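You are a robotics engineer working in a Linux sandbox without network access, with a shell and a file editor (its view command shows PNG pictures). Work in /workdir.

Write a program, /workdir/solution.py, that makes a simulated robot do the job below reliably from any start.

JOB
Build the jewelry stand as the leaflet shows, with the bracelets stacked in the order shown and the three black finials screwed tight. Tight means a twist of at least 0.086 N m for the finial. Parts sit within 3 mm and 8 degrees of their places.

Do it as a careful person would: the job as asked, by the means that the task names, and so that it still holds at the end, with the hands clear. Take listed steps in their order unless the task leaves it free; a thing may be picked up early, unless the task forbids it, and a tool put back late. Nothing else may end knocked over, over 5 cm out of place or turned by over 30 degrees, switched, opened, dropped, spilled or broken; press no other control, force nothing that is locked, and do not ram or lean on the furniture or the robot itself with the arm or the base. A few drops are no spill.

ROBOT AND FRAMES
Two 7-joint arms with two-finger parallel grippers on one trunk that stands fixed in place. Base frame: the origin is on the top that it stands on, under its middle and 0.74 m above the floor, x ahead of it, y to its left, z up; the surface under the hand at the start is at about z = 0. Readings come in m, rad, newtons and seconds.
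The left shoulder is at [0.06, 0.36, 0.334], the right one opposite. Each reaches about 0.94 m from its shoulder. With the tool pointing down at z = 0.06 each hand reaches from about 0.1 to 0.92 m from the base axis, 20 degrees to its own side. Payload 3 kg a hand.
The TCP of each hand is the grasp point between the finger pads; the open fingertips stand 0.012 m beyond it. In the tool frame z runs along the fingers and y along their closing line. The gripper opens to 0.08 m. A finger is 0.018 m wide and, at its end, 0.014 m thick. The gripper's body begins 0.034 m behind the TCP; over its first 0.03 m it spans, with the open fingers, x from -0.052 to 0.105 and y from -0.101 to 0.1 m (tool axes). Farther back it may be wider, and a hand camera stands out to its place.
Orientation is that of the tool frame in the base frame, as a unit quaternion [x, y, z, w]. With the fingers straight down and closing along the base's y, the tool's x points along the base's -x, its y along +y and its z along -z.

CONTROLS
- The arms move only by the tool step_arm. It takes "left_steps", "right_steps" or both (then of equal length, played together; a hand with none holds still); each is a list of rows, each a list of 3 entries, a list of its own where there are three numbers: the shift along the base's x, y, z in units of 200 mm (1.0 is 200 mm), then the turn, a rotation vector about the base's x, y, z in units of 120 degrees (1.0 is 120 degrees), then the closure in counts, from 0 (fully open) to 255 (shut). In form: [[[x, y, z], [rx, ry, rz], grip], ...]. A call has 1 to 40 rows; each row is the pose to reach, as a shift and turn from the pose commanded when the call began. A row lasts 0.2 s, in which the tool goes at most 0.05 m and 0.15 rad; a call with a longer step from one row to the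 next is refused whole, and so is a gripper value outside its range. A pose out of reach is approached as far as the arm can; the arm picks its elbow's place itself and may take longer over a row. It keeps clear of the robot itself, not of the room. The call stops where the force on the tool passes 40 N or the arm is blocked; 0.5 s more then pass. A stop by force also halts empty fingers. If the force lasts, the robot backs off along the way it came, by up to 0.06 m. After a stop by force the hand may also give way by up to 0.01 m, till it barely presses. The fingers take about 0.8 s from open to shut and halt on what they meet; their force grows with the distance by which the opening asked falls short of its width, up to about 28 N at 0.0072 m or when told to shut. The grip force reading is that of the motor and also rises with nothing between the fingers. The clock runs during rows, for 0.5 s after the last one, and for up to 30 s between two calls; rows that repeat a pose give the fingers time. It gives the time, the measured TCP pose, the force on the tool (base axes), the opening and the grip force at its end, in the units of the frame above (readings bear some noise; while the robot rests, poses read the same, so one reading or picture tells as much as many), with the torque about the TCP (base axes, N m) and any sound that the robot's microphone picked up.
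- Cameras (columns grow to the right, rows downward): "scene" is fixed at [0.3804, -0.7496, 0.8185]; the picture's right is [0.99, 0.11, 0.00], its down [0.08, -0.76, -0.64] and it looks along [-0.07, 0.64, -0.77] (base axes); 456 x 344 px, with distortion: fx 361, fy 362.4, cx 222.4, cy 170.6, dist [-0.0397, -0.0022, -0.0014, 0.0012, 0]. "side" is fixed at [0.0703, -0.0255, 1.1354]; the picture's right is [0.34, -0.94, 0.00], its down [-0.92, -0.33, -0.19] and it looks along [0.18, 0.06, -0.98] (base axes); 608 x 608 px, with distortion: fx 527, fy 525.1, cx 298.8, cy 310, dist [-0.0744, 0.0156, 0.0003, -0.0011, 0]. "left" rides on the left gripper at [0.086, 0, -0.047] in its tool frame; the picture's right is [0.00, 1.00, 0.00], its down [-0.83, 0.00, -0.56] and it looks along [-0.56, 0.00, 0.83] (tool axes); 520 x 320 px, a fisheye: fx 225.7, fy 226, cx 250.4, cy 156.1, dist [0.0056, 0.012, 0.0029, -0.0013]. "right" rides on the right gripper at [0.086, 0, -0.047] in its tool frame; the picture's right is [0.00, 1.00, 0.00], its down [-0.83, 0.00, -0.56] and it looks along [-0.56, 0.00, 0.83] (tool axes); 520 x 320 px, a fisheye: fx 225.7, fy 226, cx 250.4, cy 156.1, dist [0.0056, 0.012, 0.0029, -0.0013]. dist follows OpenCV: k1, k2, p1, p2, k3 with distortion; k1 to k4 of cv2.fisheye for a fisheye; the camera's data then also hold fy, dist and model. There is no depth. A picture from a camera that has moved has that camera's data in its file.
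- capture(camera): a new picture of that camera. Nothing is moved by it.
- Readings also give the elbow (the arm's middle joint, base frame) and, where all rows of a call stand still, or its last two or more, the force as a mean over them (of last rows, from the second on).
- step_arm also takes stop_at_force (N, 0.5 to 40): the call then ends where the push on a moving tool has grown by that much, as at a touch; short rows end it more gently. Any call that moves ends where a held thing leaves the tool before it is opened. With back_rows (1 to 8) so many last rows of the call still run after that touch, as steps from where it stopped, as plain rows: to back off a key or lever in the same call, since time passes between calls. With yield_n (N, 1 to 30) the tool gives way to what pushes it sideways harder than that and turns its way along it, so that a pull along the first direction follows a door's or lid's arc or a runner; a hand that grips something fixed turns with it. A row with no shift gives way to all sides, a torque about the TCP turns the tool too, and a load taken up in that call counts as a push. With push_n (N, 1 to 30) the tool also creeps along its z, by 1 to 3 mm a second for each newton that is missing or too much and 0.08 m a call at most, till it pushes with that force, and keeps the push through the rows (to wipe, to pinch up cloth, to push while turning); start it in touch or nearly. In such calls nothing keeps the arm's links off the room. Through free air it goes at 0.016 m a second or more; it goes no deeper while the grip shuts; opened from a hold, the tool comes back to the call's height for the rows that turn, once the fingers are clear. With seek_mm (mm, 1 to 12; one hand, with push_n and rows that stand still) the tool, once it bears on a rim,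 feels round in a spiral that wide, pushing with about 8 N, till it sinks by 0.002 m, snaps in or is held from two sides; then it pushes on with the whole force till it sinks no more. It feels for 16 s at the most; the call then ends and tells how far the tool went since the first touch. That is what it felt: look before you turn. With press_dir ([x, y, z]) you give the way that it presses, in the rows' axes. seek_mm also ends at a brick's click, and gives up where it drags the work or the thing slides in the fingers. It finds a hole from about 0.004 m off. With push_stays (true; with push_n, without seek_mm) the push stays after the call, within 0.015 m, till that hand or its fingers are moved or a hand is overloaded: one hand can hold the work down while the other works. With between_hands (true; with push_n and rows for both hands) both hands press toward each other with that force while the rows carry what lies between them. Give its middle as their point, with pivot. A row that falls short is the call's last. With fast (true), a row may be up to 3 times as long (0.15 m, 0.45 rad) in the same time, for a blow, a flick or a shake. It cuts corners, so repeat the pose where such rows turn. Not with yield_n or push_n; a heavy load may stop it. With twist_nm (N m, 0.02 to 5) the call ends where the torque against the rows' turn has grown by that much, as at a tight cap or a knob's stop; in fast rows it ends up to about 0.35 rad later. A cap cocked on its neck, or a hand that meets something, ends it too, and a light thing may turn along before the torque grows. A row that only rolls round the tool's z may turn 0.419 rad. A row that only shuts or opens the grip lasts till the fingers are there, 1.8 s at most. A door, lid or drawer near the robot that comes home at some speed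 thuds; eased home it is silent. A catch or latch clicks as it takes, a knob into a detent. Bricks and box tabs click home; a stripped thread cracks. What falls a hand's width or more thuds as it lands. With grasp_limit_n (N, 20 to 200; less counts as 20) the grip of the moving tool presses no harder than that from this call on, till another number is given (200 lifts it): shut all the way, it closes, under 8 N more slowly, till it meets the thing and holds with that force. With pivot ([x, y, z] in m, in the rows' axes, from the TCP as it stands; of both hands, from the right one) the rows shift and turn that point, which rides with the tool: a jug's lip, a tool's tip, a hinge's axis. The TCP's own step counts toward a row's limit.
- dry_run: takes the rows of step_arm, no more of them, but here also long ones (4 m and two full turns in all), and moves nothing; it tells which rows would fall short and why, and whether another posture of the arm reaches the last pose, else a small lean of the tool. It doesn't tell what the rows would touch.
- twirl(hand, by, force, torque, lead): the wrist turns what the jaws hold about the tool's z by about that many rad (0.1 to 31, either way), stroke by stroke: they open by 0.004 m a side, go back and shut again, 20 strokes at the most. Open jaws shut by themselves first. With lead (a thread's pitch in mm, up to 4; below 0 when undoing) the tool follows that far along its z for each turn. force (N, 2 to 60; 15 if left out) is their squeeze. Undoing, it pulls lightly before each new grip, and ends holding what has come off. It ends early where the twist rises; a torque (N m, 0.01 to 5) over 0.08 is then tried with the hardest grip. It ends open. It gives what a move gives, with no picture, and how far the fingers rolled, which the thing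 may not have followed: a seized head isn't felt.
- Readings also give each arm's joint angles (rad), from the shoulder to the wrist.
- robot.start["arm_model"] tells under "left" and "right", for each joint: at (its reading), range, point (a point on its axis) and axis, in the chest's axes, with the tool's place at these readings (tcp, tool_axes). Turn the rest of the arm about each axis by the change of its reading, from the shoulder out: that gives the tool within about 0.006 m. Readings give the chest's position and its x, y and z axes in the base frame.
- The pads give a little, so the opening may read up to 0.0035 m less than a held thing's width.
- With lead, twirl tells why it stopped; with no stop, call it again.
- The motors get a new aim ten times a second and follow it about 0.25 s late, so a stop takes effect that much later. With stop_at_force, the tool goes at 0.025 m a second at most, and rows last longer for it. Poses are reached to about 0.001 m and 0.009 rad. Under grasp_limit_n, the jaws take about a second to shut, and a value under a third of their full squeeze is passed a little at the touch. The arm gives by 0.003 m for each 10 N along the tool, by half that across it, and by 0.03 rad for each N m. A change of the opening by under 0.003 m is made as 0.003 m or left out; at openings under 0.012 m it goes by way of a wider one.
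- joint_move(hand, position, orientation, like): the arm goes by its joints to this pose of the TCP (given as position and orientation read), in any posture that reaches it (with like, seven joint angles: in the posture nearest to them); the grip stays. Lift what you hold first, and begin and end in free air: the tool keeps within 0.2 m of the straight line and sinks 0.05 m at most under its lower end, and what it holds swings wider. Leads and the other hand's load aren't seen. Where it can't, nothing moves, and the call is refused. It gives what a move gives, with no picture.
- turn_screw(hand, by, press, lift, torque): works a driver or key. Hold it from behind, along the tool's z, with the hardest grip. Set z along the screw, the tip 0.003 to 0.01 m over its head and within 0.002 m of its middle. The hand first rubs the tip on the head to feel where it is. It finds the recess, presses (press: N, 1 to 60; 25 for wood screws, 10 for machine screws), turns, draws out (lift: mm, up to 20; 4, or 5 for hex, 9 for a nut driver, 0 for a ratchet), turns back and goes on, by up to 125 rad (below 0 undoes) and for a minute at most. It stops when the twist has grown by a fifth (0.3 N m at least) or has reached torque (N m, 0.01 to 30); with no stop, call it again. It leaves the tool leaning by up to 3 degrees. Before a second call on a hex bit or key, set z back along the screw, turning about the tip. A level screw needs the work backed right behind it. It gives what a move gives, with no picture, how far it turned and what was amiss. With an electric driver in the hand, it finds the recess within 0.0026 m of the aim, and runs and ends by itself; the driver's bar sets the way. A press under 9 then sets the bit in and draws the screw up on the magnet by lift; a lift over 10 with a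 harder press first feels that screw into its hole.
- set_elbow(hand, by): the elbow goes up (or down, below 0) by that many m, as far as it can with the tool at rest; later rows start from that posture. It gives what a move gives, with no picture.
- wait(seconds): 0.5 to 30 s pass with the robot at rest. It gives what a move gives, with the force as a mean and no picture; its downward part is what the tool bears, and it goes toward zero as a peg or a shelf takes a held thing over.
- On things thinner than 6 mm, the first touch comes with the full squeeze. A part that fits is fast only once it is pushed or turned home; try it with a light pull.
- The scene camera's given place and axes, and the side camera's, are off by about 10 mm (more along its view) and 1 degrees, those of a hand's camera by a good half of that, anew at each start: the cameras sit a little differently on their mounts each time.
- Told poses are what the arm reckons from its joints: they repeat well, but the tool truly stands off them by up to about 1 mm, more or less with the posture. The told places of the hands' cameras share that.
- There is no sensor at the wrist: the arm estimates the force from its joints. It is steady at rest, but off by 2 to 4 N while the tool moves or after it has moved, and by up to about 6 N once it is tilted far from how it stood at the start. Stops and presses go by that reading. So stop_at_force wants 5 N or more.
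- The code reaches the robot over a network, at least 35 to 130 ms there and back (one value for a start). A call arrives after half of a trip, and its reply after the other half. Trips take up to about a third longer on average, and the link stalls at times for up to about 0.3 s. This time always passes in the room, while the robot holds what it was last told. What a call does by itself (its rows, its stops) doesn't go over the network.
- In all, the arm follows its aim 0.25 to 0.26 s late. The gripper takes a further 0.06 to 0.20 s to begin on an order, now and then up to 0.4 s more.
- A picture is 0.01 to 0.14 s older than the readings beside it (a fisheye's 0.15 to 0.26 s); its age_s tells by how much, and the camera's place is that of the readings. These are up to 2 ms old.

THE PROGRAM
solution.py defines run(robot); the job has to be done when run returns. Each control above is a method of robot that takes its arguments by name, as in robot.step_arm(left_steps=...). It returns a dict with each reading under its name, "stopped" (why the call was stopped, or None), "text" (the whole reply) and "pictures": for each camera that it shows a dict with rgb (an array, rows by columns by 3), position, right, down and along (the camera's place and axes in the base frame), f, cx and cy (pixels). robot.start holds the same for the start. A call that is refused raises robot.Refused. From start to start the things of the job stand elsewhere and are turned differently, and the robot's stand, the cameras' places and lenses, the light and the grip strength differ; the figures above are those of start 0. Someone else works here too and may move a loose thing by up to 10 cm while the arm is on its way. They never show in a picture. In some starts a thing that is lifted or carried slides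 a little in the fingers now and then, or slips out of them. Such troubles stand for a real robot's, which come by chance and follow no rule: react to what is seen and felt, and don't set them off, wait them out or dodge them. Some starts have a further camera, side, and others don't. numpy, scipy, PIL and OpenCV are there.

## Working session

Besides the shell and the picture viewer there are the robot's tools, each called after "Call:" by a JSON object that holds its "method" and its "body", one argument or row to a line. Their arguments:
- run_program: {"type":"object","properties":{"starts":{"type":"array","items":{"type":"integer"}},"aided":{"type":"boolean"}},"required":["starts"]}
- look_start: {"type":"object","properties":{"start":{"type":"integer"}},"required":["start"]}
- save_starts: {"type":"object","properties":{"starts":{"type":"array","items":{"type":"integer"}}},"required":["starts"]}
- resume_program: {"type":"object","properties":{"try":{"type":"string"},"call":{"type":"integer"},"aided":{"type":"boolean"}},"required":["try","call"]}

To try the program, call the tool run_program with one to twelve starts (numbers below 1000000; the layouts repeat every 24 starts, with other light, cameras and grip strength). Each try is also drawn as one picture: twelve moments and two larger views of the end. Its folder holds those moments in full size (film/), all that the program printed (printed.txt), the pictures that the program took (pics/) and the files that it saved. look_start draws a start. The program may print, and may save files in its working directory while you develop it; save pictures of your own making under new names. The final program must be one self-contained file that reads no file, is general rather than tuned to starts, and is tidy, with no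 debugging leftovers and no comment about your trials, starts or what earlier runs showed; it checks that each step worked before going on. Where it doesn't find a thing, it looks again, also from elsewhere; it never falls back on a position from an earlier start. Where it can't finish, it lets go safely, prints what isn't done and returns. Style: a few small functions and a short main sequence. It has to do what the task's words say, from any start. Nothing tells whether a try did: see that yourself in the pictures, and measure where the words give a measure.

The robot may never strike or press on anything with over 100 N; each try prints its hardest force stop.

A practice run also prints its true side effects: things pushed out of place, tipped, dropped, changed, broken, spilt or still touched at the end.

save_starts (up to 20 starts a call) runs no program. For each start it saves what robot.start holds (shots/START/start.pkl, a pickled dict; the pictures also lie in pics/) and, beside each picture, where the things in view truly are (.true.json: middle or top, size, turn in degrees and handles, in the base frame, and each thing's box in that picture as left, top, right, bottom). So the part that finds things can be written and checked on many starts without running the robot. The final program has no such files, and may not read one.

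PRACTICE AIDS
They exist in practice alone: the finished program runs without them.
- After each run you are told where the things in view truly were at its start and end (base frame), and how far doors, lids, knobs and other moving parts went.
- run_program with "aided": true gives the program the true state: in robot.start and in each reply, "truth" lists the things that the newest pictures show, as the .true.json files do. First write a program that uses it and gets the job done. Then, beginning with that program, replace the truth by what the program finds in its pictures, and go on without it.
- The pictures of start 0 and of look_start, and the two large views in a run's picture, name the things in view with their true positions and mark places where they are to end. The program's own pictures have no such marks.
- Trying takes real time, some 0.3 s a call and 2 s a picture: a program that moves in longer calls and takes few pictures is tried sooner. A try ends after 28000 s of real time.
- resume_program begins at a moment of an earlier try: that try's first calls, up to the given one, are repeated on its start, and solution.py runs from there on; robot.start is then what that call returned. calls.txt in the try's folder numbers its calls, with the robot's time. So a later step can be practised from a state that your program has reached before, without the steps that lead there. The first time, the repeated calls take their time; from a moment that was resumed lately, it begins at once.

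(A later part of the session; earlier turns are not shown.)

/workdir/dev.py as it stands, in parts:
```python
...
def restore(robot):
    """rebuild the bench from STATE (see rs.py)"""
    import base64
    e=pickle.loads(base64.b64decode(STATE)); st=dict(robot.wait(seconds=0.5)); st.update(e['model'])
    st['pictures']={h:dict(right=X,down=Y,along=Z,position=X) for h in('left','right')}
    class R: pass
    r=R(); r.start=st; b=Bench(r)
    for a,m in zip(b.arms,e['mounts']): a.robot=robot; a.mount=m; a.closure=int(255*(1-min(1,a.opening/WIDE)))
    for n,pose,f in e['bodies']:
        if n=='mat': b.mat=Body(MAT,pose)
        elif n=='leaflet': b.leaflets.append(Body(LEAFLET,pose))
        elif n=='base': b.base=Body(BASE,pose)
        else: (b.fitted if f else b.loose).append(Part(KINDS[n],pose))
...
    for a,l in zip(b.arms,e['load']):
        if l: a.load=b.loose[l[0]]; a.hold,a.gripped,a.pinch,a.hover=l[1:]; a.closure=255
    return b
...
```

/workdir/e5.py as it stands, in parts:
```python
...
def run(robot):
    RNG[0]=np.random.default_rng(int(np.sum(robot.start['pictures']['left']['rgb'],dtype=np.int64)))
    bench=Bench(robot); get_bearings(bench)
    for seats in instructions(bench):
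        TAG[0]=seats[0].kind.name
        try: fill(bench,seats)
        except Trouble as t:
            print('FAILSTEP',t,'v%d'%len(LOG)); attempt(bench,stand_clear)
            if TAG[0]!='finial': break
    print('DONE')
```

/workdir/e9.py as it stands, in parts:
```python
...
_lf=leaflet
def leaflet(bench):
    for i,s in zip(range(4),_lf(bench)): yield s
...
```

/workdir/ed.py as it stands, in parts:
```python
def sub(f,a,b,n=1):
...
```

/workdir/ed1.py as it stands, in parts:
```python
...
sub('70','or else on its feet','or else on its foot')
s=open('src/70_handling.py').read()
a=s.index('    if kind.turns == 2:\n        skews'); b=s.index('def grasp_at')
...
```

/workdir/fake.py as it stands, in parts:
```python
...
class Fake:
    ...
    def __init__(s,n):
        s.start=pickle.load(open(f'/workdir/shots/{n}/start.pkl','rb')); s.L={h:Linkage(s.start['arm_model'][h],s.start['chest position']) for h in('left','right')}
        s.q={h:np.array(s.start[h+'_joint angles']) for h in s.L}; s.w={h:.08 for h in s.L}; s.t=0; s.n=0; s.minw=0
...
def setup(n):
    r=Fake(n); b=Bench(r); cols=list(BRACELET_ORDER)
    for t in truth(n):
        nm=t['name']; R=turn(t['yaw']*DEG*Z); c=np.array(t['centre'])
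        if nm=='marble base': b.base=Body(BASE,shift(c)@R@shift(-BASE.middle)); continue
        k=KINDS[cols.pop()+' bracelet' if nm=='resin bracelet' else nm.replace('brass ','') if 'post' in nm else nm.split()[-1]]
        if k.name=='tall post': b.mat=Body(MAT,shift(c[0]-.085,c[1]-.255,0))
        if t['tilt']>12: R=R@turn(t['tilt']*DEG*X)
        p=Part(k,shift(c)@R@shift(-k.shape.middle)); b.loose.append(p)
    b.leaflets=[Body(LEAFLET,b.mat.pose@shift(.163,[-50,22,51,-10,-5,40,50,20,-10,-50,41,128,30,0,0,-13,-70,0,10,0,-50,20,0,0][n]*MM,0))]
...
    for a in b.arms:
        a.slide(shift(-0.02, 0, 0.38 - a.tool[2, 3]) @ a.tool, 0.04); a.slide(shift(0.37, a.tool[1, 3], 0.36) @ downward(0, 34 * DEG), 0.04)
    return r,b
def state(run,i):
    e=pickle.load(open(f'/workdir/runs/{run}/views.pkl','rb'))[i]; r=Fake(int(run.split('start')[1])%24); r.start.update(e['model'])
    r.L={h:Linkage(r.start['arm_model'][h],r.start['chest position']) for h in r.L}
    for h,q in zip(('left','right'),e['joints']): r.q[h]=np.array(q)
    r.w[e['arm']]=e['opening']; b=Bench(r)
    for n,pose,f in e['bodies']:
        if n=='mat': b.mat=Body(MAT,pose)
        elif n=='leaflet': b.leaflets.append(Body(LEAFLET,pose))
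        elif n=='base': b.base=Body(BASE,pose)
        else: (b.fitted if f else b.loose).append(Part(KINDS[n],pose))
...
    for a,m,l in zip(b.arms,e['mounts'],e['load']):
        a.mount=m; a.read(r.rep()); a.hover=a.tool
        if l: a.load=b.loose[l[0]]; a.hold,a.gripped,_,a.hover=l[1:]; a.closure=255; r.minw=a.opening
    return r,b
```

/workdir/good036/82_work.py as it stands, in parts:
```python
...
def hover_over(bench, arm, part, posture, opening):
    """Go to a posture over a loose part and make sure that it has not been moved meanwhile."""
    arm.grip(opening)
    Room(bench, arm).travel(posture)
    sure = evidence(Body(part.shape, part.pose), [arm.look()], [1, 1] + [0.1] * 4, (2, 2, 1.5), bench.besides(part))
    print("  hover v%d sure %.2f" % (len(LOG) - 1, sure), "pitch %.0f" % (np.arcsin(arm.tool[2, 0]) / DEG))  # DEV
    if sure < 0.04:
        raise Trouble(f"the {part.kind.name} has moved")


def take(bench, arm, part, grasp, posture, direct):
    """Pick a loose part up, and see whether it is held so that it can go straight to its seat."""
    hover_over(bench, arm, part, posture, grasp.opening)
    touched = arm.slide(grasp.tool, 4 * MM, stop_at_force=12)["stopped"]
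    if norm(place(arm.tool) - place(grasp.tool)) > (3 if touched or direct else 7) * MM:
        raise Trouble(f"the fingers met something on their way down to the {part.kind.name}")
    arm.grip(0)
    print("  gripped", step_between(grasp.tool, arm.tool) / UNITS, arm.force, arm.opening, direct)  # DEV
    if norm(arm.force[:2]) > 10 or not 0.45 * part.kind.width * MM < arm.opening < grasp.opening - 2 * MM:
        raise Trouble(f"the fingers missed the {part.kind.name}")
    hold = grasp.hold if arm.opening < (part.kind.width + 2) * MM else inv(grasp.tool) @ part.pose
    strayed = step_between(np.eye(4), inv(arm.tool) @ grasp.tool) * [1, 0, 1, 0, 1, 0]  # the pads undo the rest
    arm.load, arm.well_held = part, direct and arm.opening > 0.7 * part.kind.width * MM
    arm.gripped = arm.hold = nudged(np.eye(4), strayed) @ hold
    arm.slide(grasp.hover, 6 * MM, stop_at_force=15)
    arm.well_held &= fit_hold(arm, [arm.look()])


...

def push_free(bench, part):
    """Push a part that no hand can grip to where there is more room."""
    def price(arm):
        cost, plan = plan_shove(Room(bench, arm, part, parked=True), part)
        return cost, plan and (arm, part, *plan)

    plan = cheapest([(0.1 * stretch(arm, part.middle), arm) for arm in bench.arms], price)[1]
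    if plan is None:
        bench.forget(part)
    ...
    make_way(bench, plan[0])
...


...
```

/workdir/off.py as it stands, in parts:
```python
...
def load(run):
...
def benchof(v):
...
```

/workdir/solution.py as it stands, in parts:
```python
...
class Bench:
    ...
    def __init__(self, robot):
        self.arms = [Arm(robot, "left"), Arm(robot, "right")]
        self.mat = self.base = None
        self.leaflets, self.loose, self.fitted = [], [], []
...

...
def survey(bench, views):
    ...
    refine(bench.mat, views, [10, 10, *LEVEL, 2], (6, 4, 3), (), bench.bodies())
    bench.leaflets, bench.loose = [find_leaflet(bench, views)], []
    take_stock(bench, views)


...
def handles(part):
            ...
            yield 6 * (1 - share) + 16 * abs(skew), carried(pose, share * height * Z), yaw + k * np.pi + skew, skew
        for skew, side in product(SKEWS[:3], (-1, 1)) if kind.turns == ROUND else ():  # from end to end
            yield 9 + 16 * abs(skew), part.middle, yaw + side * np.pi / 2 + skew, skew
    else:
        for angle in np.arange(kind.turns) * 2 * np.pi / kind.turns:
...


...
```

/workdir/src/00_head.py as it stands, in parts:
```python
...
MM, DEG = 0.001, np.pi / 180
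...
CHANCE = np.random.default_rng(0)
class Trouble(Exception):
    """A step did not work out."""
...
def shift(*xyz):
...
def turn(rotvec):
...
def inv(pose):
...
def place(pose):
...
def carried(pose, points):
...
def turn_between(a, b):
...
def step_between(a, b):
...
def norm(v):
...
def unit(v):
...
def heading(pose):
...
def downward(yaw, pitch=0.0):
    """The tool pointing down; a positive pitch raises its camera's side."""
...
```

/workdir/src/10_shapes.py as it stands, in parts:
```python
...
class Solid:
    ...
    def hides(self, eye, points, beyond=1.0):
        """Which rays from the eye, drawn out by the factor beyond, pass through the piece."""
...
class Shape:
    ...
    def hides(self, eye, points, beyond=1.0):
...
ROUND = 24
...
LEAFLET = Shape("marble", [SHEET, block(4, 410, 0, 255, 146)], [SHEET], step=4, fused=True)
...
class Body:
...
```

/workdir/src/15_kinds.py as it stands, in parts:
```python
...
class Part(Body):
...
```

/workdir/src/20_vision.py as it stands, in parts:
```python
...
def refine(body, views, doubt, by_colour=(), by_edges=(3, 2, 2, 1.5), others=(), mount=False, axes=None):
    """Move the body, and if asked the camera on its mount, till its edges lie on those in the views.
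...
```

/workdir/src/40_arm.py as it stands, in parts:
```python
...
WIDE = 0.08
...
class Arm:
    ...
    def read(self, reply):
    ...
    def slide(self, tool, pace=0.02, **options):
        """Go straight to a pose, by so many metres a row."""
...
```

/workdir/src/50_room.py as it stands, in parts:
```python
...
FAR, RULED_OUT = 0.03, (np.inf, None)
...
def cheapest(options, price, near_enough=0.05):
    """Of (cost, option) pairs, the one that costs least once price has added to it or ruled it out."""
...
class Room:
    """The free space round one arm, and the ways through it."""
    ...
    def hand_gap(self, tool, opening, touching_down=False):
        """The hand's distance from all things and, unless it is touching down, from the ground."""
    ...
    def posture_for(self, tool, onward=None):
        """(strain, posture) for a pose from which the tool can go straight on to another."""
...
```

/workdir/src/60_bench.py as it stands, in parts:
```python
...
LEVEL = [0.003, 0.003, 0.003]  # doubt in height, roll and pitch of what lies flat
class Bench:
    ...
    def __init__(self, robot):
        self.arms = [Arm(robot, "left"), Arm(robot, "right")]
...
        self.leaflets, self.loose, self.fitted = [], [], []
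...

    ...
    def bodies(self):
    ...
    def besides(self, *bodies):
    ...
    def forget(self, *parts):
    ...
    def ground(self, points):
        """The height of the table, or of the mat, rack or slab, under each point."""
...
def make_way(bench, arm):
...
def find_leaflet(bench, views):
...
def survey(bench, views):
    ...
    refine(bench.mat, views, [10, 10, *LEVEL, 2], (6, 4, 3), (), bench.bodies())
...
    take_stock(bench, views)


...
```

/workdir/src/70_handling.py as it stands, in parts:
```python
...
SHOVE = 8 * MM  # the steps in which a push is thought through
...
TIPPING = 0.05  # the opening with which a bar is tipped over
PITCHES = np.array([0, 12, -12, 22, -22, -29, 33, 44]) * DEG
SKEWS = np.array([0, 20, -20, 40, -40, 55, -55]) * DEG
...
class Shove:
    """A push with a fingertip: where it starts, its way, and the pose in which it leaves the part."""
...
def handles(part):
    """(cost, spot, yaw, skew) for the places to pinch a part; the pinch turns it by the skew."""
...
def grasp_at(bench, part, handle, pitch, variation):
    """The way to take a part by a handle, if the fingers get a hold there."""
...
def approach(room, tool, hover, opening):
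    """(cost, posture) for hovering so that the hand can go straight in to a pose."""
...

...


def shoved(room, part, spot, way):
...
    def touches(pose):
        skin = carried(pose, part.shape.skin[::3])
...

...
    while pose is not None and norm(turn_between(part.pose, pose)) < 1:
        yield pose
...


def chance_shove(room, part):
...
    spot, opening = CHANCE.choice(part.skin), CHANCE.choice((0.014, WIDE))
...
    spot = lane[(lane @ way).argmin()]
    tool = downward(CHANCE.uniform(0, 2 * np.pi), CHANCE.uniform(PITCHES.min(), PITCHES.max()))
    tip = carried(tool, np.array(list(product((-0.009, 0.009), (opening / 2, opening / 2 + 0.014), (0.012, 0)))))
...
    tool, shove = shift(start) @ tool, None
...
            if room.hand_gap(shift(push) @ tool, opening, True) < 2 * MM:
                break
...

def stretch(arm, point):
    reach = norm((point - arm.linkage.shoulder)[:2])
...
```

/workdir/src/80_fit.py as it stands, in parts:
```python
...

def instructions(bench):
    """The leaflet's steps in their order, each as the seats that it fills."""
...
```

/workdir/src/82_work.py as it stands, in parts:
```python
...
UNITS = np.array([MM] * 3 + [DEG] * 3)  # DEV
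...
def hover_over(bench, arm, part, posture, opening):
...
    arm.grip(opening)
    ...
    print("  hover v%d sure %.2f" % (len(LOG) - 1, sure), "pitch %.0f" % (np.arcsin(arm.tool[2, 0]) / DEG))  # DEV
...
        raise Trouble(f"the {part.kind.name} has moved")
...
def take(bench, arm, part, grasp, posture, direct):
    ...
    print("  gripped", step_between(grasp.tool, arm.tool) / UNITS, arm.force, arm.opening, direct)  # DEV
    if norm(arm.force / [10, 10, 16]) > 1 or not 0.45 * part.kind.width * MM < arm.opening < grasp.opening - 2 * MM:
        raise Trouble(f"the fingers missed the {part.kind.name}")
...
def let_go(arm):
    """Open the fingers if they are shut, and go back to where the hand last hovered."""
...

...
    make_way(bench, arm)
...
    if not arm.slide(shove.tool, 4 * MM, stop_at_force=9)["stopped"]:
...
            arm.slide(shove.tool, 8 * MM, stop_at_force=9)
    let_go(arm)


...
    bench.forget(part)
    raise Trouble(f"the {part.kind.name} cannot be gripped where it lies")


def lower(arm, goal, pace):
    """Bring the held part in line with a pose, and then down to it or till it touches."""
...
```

View /tmp/a.png

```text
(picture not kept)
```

```bash
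cd /workdir; grep -h "^leaflet" runs/03[346]*/printed.txt | sed -E 's/[][]//g' | awk '{printf "%.2f:%.0f,%.0f,%.1f ",$2,$3,$5,$8}'; cat > _e.py <<'EOF'
from ed import sub
sub('70','''        for skew, side in product(SKEWS[:3], (-1, 1)) if kind.turns == ROUND else ():  # from end to end
            yield 9 + 16 * abs(skew), part.middle, yaw + side * np.pi / 2 + skew, skew
''','')
sub('82','if norm(arm.force[:2]) > 10 or','if norm(arm.force / [10, 10, 16]) > 1 or')
s=open('src/70_handling.py').read()
a=s.index('def shoved('); b=s.index('def stretch(')
new='''def pushed(shape, pose, spot, push, swing=1):
    """The pose in which a thing is left by a short push on a spot."""
    lever = (spot - carried(pose, shape.middle)) * [1, 1, 0]
    swung = swing * np.cross(lever, push) / (lever @ lever + shape.radius ** 2 / 3)
    return shift(spot + push) @ turn(swung) @ shift(-spot) @ pose


def shoved(room, part, spot, way):
    """The poses through which a part goes while a spot on it is pushed along, till it meets something head on."""
    def touches(pose):
        skin = carried(pose, part.shape.skin[::3])
        height, gap = skin[:, 2] - bench.ground(skin), room.tree.query(skin, distance_upper_bound=FAR)[0]
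        behind = bench.leaflets[0].hides(bench.mat.middle + Z, skin)
        return np.mean((height < -3 * MM) | (gap < np.minimum(height, 2 * MM)) | behind)

    bench, pose = room.bench, part.pose
    most = 1.2 * touches(pose) + 0.015
    while pose is not None and norm(turn_between(part.pose, pose)) < 1:
        yield pose
        tries = (pushed(part.shape, pose, spot, SHOVE * (way + np.cross(way, aside * Z)), swing)
                 for swing, aside in ((1, 0), (0, 0), (0, 0.08), (0, -0.08)))
        pose, spot = next((tried for tried in tries if touches(tried) < most), None), spot + SHOVE * way


def chance_shove(room, part):
    """A push on a part that is drawn by chance, often along the mat, and goes as far as there is room."""
    spot, opening = CHANCE.choice(part.skin), CHANCE.choice((0.014, WIDE))
    way = CHANCE.choice([unit((part.middle - spot) * [1, 1, 0]), CHANCE.choice((-1, 1)) * room.bench.mat.pose[:3, 1]])
    way = turn(CHANCE.normal() ** 3 / 4 * Z)[:3, :3] @ way
    lane = part.skin[abs(np.cross(part.skin - spot, way)[:, 2]) < 4 * MM]
    spot = lane[(lane @ way).argmin()]
    tool = downward(CHANCE.uniform(0, 2 * np.pi), CHANCE.uniform(PITCHES.min(), PITCHES.max()))
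    tip = carried(tool, np.array(list(product((-0.009, 0.009), (opening / 2, opening / 2 + 0.014), (0.012, 0)))))
    start = spot - tip.mean(0) - (((tip - tip.mean(0)) @ way).max() + SHOVE) * way
    start[2] = max(room.bench.ground(start + tip).max(), lane[:, 2].max() - 0.018) + 2 * MM - tip[:, 2].min()
    tool, shove = shift(start) @ tool, None
    if (start + tip)[:, 2].min() < lane[:, 2].max() - 3 * MM and room.hand_gap(tool, opening, True) > 2 * MM:
        for push, pose in zip(np.outer(range(1, 25), SHOVE * way), shoved(room, part, spot, way)):
            if room.hand_gap(shift(push) @ tool, opening, True) < 2 * MM:
                break
            shove = Shove(tool, opening, push, pose) if norm(push) > 3.5 * SHOVE else None
    return shove


def price_shove(room, shove):
    """(cost, (shove, posture)) for hovering so that the hand can go straight in to the start of a push."""
    tool = shove.tool
    for back in (Z, -tool[:3, 2], *(unit(Z + side * tool[:3, 0]) for side in (0.4, -0.4, 0.8, -0.8))):
        posture = approach(room, tool, shift(0.055 * back) @ tool, shove.opening)[1]
        if posture is not None and room.posture_for(tool, shift(shove.push) @ tool)[1] is not None:
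            return 0, (shove, posture)
    return RULED_OUT


def plan_shove(room, part):
    """Like price_shove, for the push that leaves most room to grip a part."""
    def cramp(pose):
        moved = Part(part.kind, pose)
        ways = product([handle for handle in handles(moved) if not handle[3]], PITCHES[[0, 3, 4]])
        tried = [grasp_at(room.bench, moved, *way, np.zeros(6)) for way in ways]
        gaps = [around.hand_gap(grasp.tool, grasp.opening, True) if grasp else -FAR for grasp in tried]
        return 3 - (min(max(gaps), 0.01) + np.mean(gaps)) / FAR + 0.05 * room.bench.whim * CHANCE.random()

    around, leaflet = Room(room.bench, room.arm, part, parked=True), room.bench.leaflets[0]
    shoves = list(islice(filter(None, (chance_shove(around, part) for _ in range(12000))), 100))
    print("  shoves", len(shoves), "cramp now %.2f" % cramp(part.pose))  # DEV
    options = [(cramp(shove.pose) - 3 * min(0.35, norm(carried(shove.pose, part.shape.middle) - leaflet.middle)), shove)
               for shove in shoves]
    return cheapest(options, lambda shove: price_shove(room, shove), 0)


def plan_easing(room, part):
    """Like price_shove, for sliding the leaflet back a little from a part that lies in front of it."""
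    def price(shove):
        clear = around.hand_gap(shift(push) @ shove.tool, shove.opening) > 3 * MM
        return price_shove(room, shove) if clear else RULED_OUT

    bench, leaflet, options = room.bench, room.bench.leaflets[0], []
    around, (ahead, along, _) = Room(bench, room.arm, leaflet, parked=True), carried(inv(leaflet.pose), part.middle)
    push = (EASING - norm(leaflet.middle - bench.leaflet_spot)) * leaflet.pose[:3, 0]
    if push[0] < 0.015 or not -0.12 < ahead < 0.08 or abs(along) > 0.26:
        return RULED_OUT
    for y, up, pitch in product(np.arange(-0.15, 0.16, 0.015), (0.1, 0.2, 0.35, 0.5), (-0.4, -0.6)):
        spot = carried(leaflet.pose, np.array([0.145 * up - 4 * MM, y, 0.005 + 0.26 * up]))
        tool = shift(spot) @ downward(heading(leaflet.pose), pitch) @ shift(0.009, 0, -0.012)
        shove = Shove(tool, 0.014, push, pushed(LEAFLET, leaflet.pose, spot, push - 4 * MM * unit(push)))
        options.append((10 * abs(y - 0.2 * along) + up, shove))
    return cheapest(options, price)


'''
open('src/70_handling.py','w').write(s[:a]+new+s[b:])
sub('70','''TIPPING = ''','''EASING = 38 * MM  # how far back the leaflet may be slid
TIPPING = ''')
s=open('src/82_work.py').read()
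a=s.index('def push('); b=s.index('def lower(')
s=s[:a]+'''def push(bench, arm, body, shove, posture):
    """Push a loose thing with a fingertip."""
    make_way(bench, arm)
    hover_over(bench, arm, body, posture, shove.opening)
    if not arm.slide(shove.tool, 4 * MM, stop_at_force=9)["stopped"]:
        if not arm.slide(shift(shove.push) @ shove.tool, 4 * MM, stop_at_force=8)["stopped"]:
            body.pose = shove.pose
        print("  pushed", body in bench.leaflets, shove.push / MM, place(arm.tool - shove.tool) / MM, arm.force)  # DEV
        if shove.push[2] < MM:
            arm.slide(shove.tool, 8 * MM, stop_at_force=9)
    let_go(arm)


def make_room(bench, part):
    """Where no hand can grip a part, ease the leaflet away from it or else push the part itself."""
    for body, planner in ((bench.leaflets[0], plan_easing), (part, plan_shove)):
        plans = {arm: planner(Room(bench, arm, parked=True), part) for arm in bench.arms}
        arm = min(plans, key=lambda arm: plans[arm][0] + 0.1 * stretch(arm, part.middle))
        if plans[arm][1]:
            return push(bench, arm, body, *plans[arm][1])
    bench.forget(part)
    raise Trouble(f"the {part.kind.name} cannot be gripped where it lies")


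'''+s[b:]
open('src/82_work.py','w').write(s)
sub('82','push_free(bench, part)','make_room(bench, part)')
sub('82','''    """Go to a posture over a loose part and make sure that it has not been moved meanwhile."""''','''    """Go to a posture over a loose thing, and make sure that a part has not been moved meanwhile."""''')
sub('82','    if sure < 0.04:','    if sure < 0.04 and part in bench.loose:')
sub('60','self.mat = self.base = None','self.mat = self.base = self.leaflet_spot = None')
sub('60','''    bench.leaflets, bench.loose = [find_leaflet(bench, views)], []
''','''    leaflet = find_leaflet(bench, views)
    bench.leaflets, bench.leaflet_spot, bench.loose = [leaflet], leaflet.middle, []
''')
sub('80','def leaflet(bench)','def instructions(bench)')
sub('90','leaflet(bench)','instructions(bench)')
EOF
python _e.py; sed -i 's/leaflet(b\(ench\)\?)/instructions(b\1)/' t3.py t9.py t12.py t13.py t16.py e5.py e10.py e11.py
python - <<'EOF'
import sys; sys.path.insert(0,'/workdir')
from ed import sub
sub('fake.py',"    for a,m,l in zip(b.arms,e['mounts'],e['load']):","    b.leaflet_spot=b.leaflets[0].middle\n    for a,m,l in zip(b.arms,e['mounts'],e['load']):")
sub('fake.py',"    for a in b.arms:\n        a.slide(shift(-0.02","    b.leaflet_spot=b.leaflets[0].middle\n    for a in b.arms:\n        a.slide(shift(-0.02")
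sub('dev.py',"    for a,l in zip(b.arms,e['load']):","    b.leaflet_spot=b.leaflets[0].middle\n    for a,l in zip(b.arms,e['load']):")
EOF
cat > _t.py <<'EOF'
from off import *
import re
np.set_printoptions(precision=1)
for run in ('037_start17','037_start19','037_start23','037_start22'):
    V=load(run); o=[]; lf=None
    for m in re.finditer(r'settle v(\d+) .*\[(.*)\]',open(f'runs/{run}/printed.txt').read()):
        i=int(m[1]); b=benchof(V[i]); home=b.leaflets[0].pose; lf=lf or b.leaflets[0]; b.leaflets=[lf]
        if norm(lf.skin-np.array(m[2].split(),float)*MM).min()>.035: continue
        views=V[i:i+4]; f0=refine(Body(LEAFLET,lf.pose),views,[1e-3]*6,(3,),(),b.besides(lf))
        f=refine(lf,views,[10,5,*LEVEL,3],(24,14,8,5,3),(),b.bodies()); o.append('%d %.2f>%.2f %s'%(i,f0,f,(step_between(home,lf.pose)/UNITS)[[0,1,5]]))
    print(run,*o,sep=' | ')
EOF
python _t.py
```

```text
0.58:161,0,-1.2 0.74:160,0,-1.2 0.75:174,-1,0.4 0.73:163,0,-1.9 0.60:157,0,0.0 0.76:165,1,-1.2 0.70:156,1,-0.2 0.60:162,1,-1.4 0.54:167,-1,-0.5 0.80:163,0,1.0 0.64:157,-1,-0.8 0.84:157,-0,0.1 0.64:162,0,-1.2 0.66:160,0,-1.1 0.74:163,1,-1.5 0.80:166,0,-0.6 0.64:168,0,-0.5 0.77:164,-1,1.1 0.70:158,-0,-0.7 0.70:157,-0,0.3 0.81:157,-0,-0.0 0.34:166,-1,-0.5 0.71:175,-1,0.6 0.56:161,-0,-1.6 0.82:162,-0,1.2 0.78:160,-1,0.8 0.70:155,1,0.1 0.75:167,-0,0.7 0.78:165,0,0.6 0.59:163,-0,-1.0 0.66:166,1,0.4 0.68:165,-0,-0.4 0.76:157,0,0.1 0.86:169,0,-0.5 0.65:157,0,0.1 0.49:164,-0,-0.8 037_start17 | 61 0.24>0.70 [-1.8 -2.1  0.7] | 72 0.03>0.78 [12.5 -5.   3.3] | 82 0.63>0.67 [11.8 -5.4  3.4] | 87 0.71>0.79 [11.1 -5.1  3.3] | 92 0.73>0.76 [11.6 -5.3  3.3] | 97 0.14>0.65 [15.  -4.1  3.6] | 117 0.38>0.78 [16.7 -6.2  3.4] | 127 0.69>0.80 [17.3 -5.9  3.3]
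037_start19 | 63 0.35>0.60 [ 1.3 -2.4 -0.2] | 96 0.31>0.82 [ 3.5 -0.6 -0.3] | 101 0.72>0.76 [ 3.9 -0.2 -0.4] | 106 0.80>0.82 [ 4.2 -0.1 -0.4] | 111 0.22>0.83 [ 7.4  0.8 -0.8] | 116 0.68>0.69 [ 7.4  0.7 -0.8] | 126 0.65>0.66 [ 7.4  1.1 -0.8] | 131 0.71>0.78 [ 6.9  0.3 -0.8] | 141 0.59>0.75 [ 5.9 -1.2 -0.5]
037_start23 | 40 0.54>0.74 [ 0.3 -2.  -0.1] | 75 0.19>0.71 [-1.9 -2.5  0.2] | 101 0.32>0.87 [ 1.4 -1.2 -0.2] | 106 0.19>0.66 [ 5.8 -0.1 -0.6] | 116 0.76>0.88 [ 5.7 -1.6 -0.3] | 126 0.84>0.88 [ 5.5 -2.1 -0.3] | 131 0.62>0.86 [ 6.9 -0.5 -0.4] | 141 0.46>0.62 [ 6.6 -2.  -0.5]
037_start22 | 93 0.27>0.50 [-1.5 -1.7  0.1] | 104 0.69>0.78 [-1.8 -0.6  0.3] | 109 0.50>0.68 [-0.8  0.5  0.1] | 114 0.52>0.56 [-0.8 -0.6  0.2] | 119 0.69>0.74 [-1.1  0.   0.3] | 124 0.55>0.63 [-1.3 -0.2  0.2]
```

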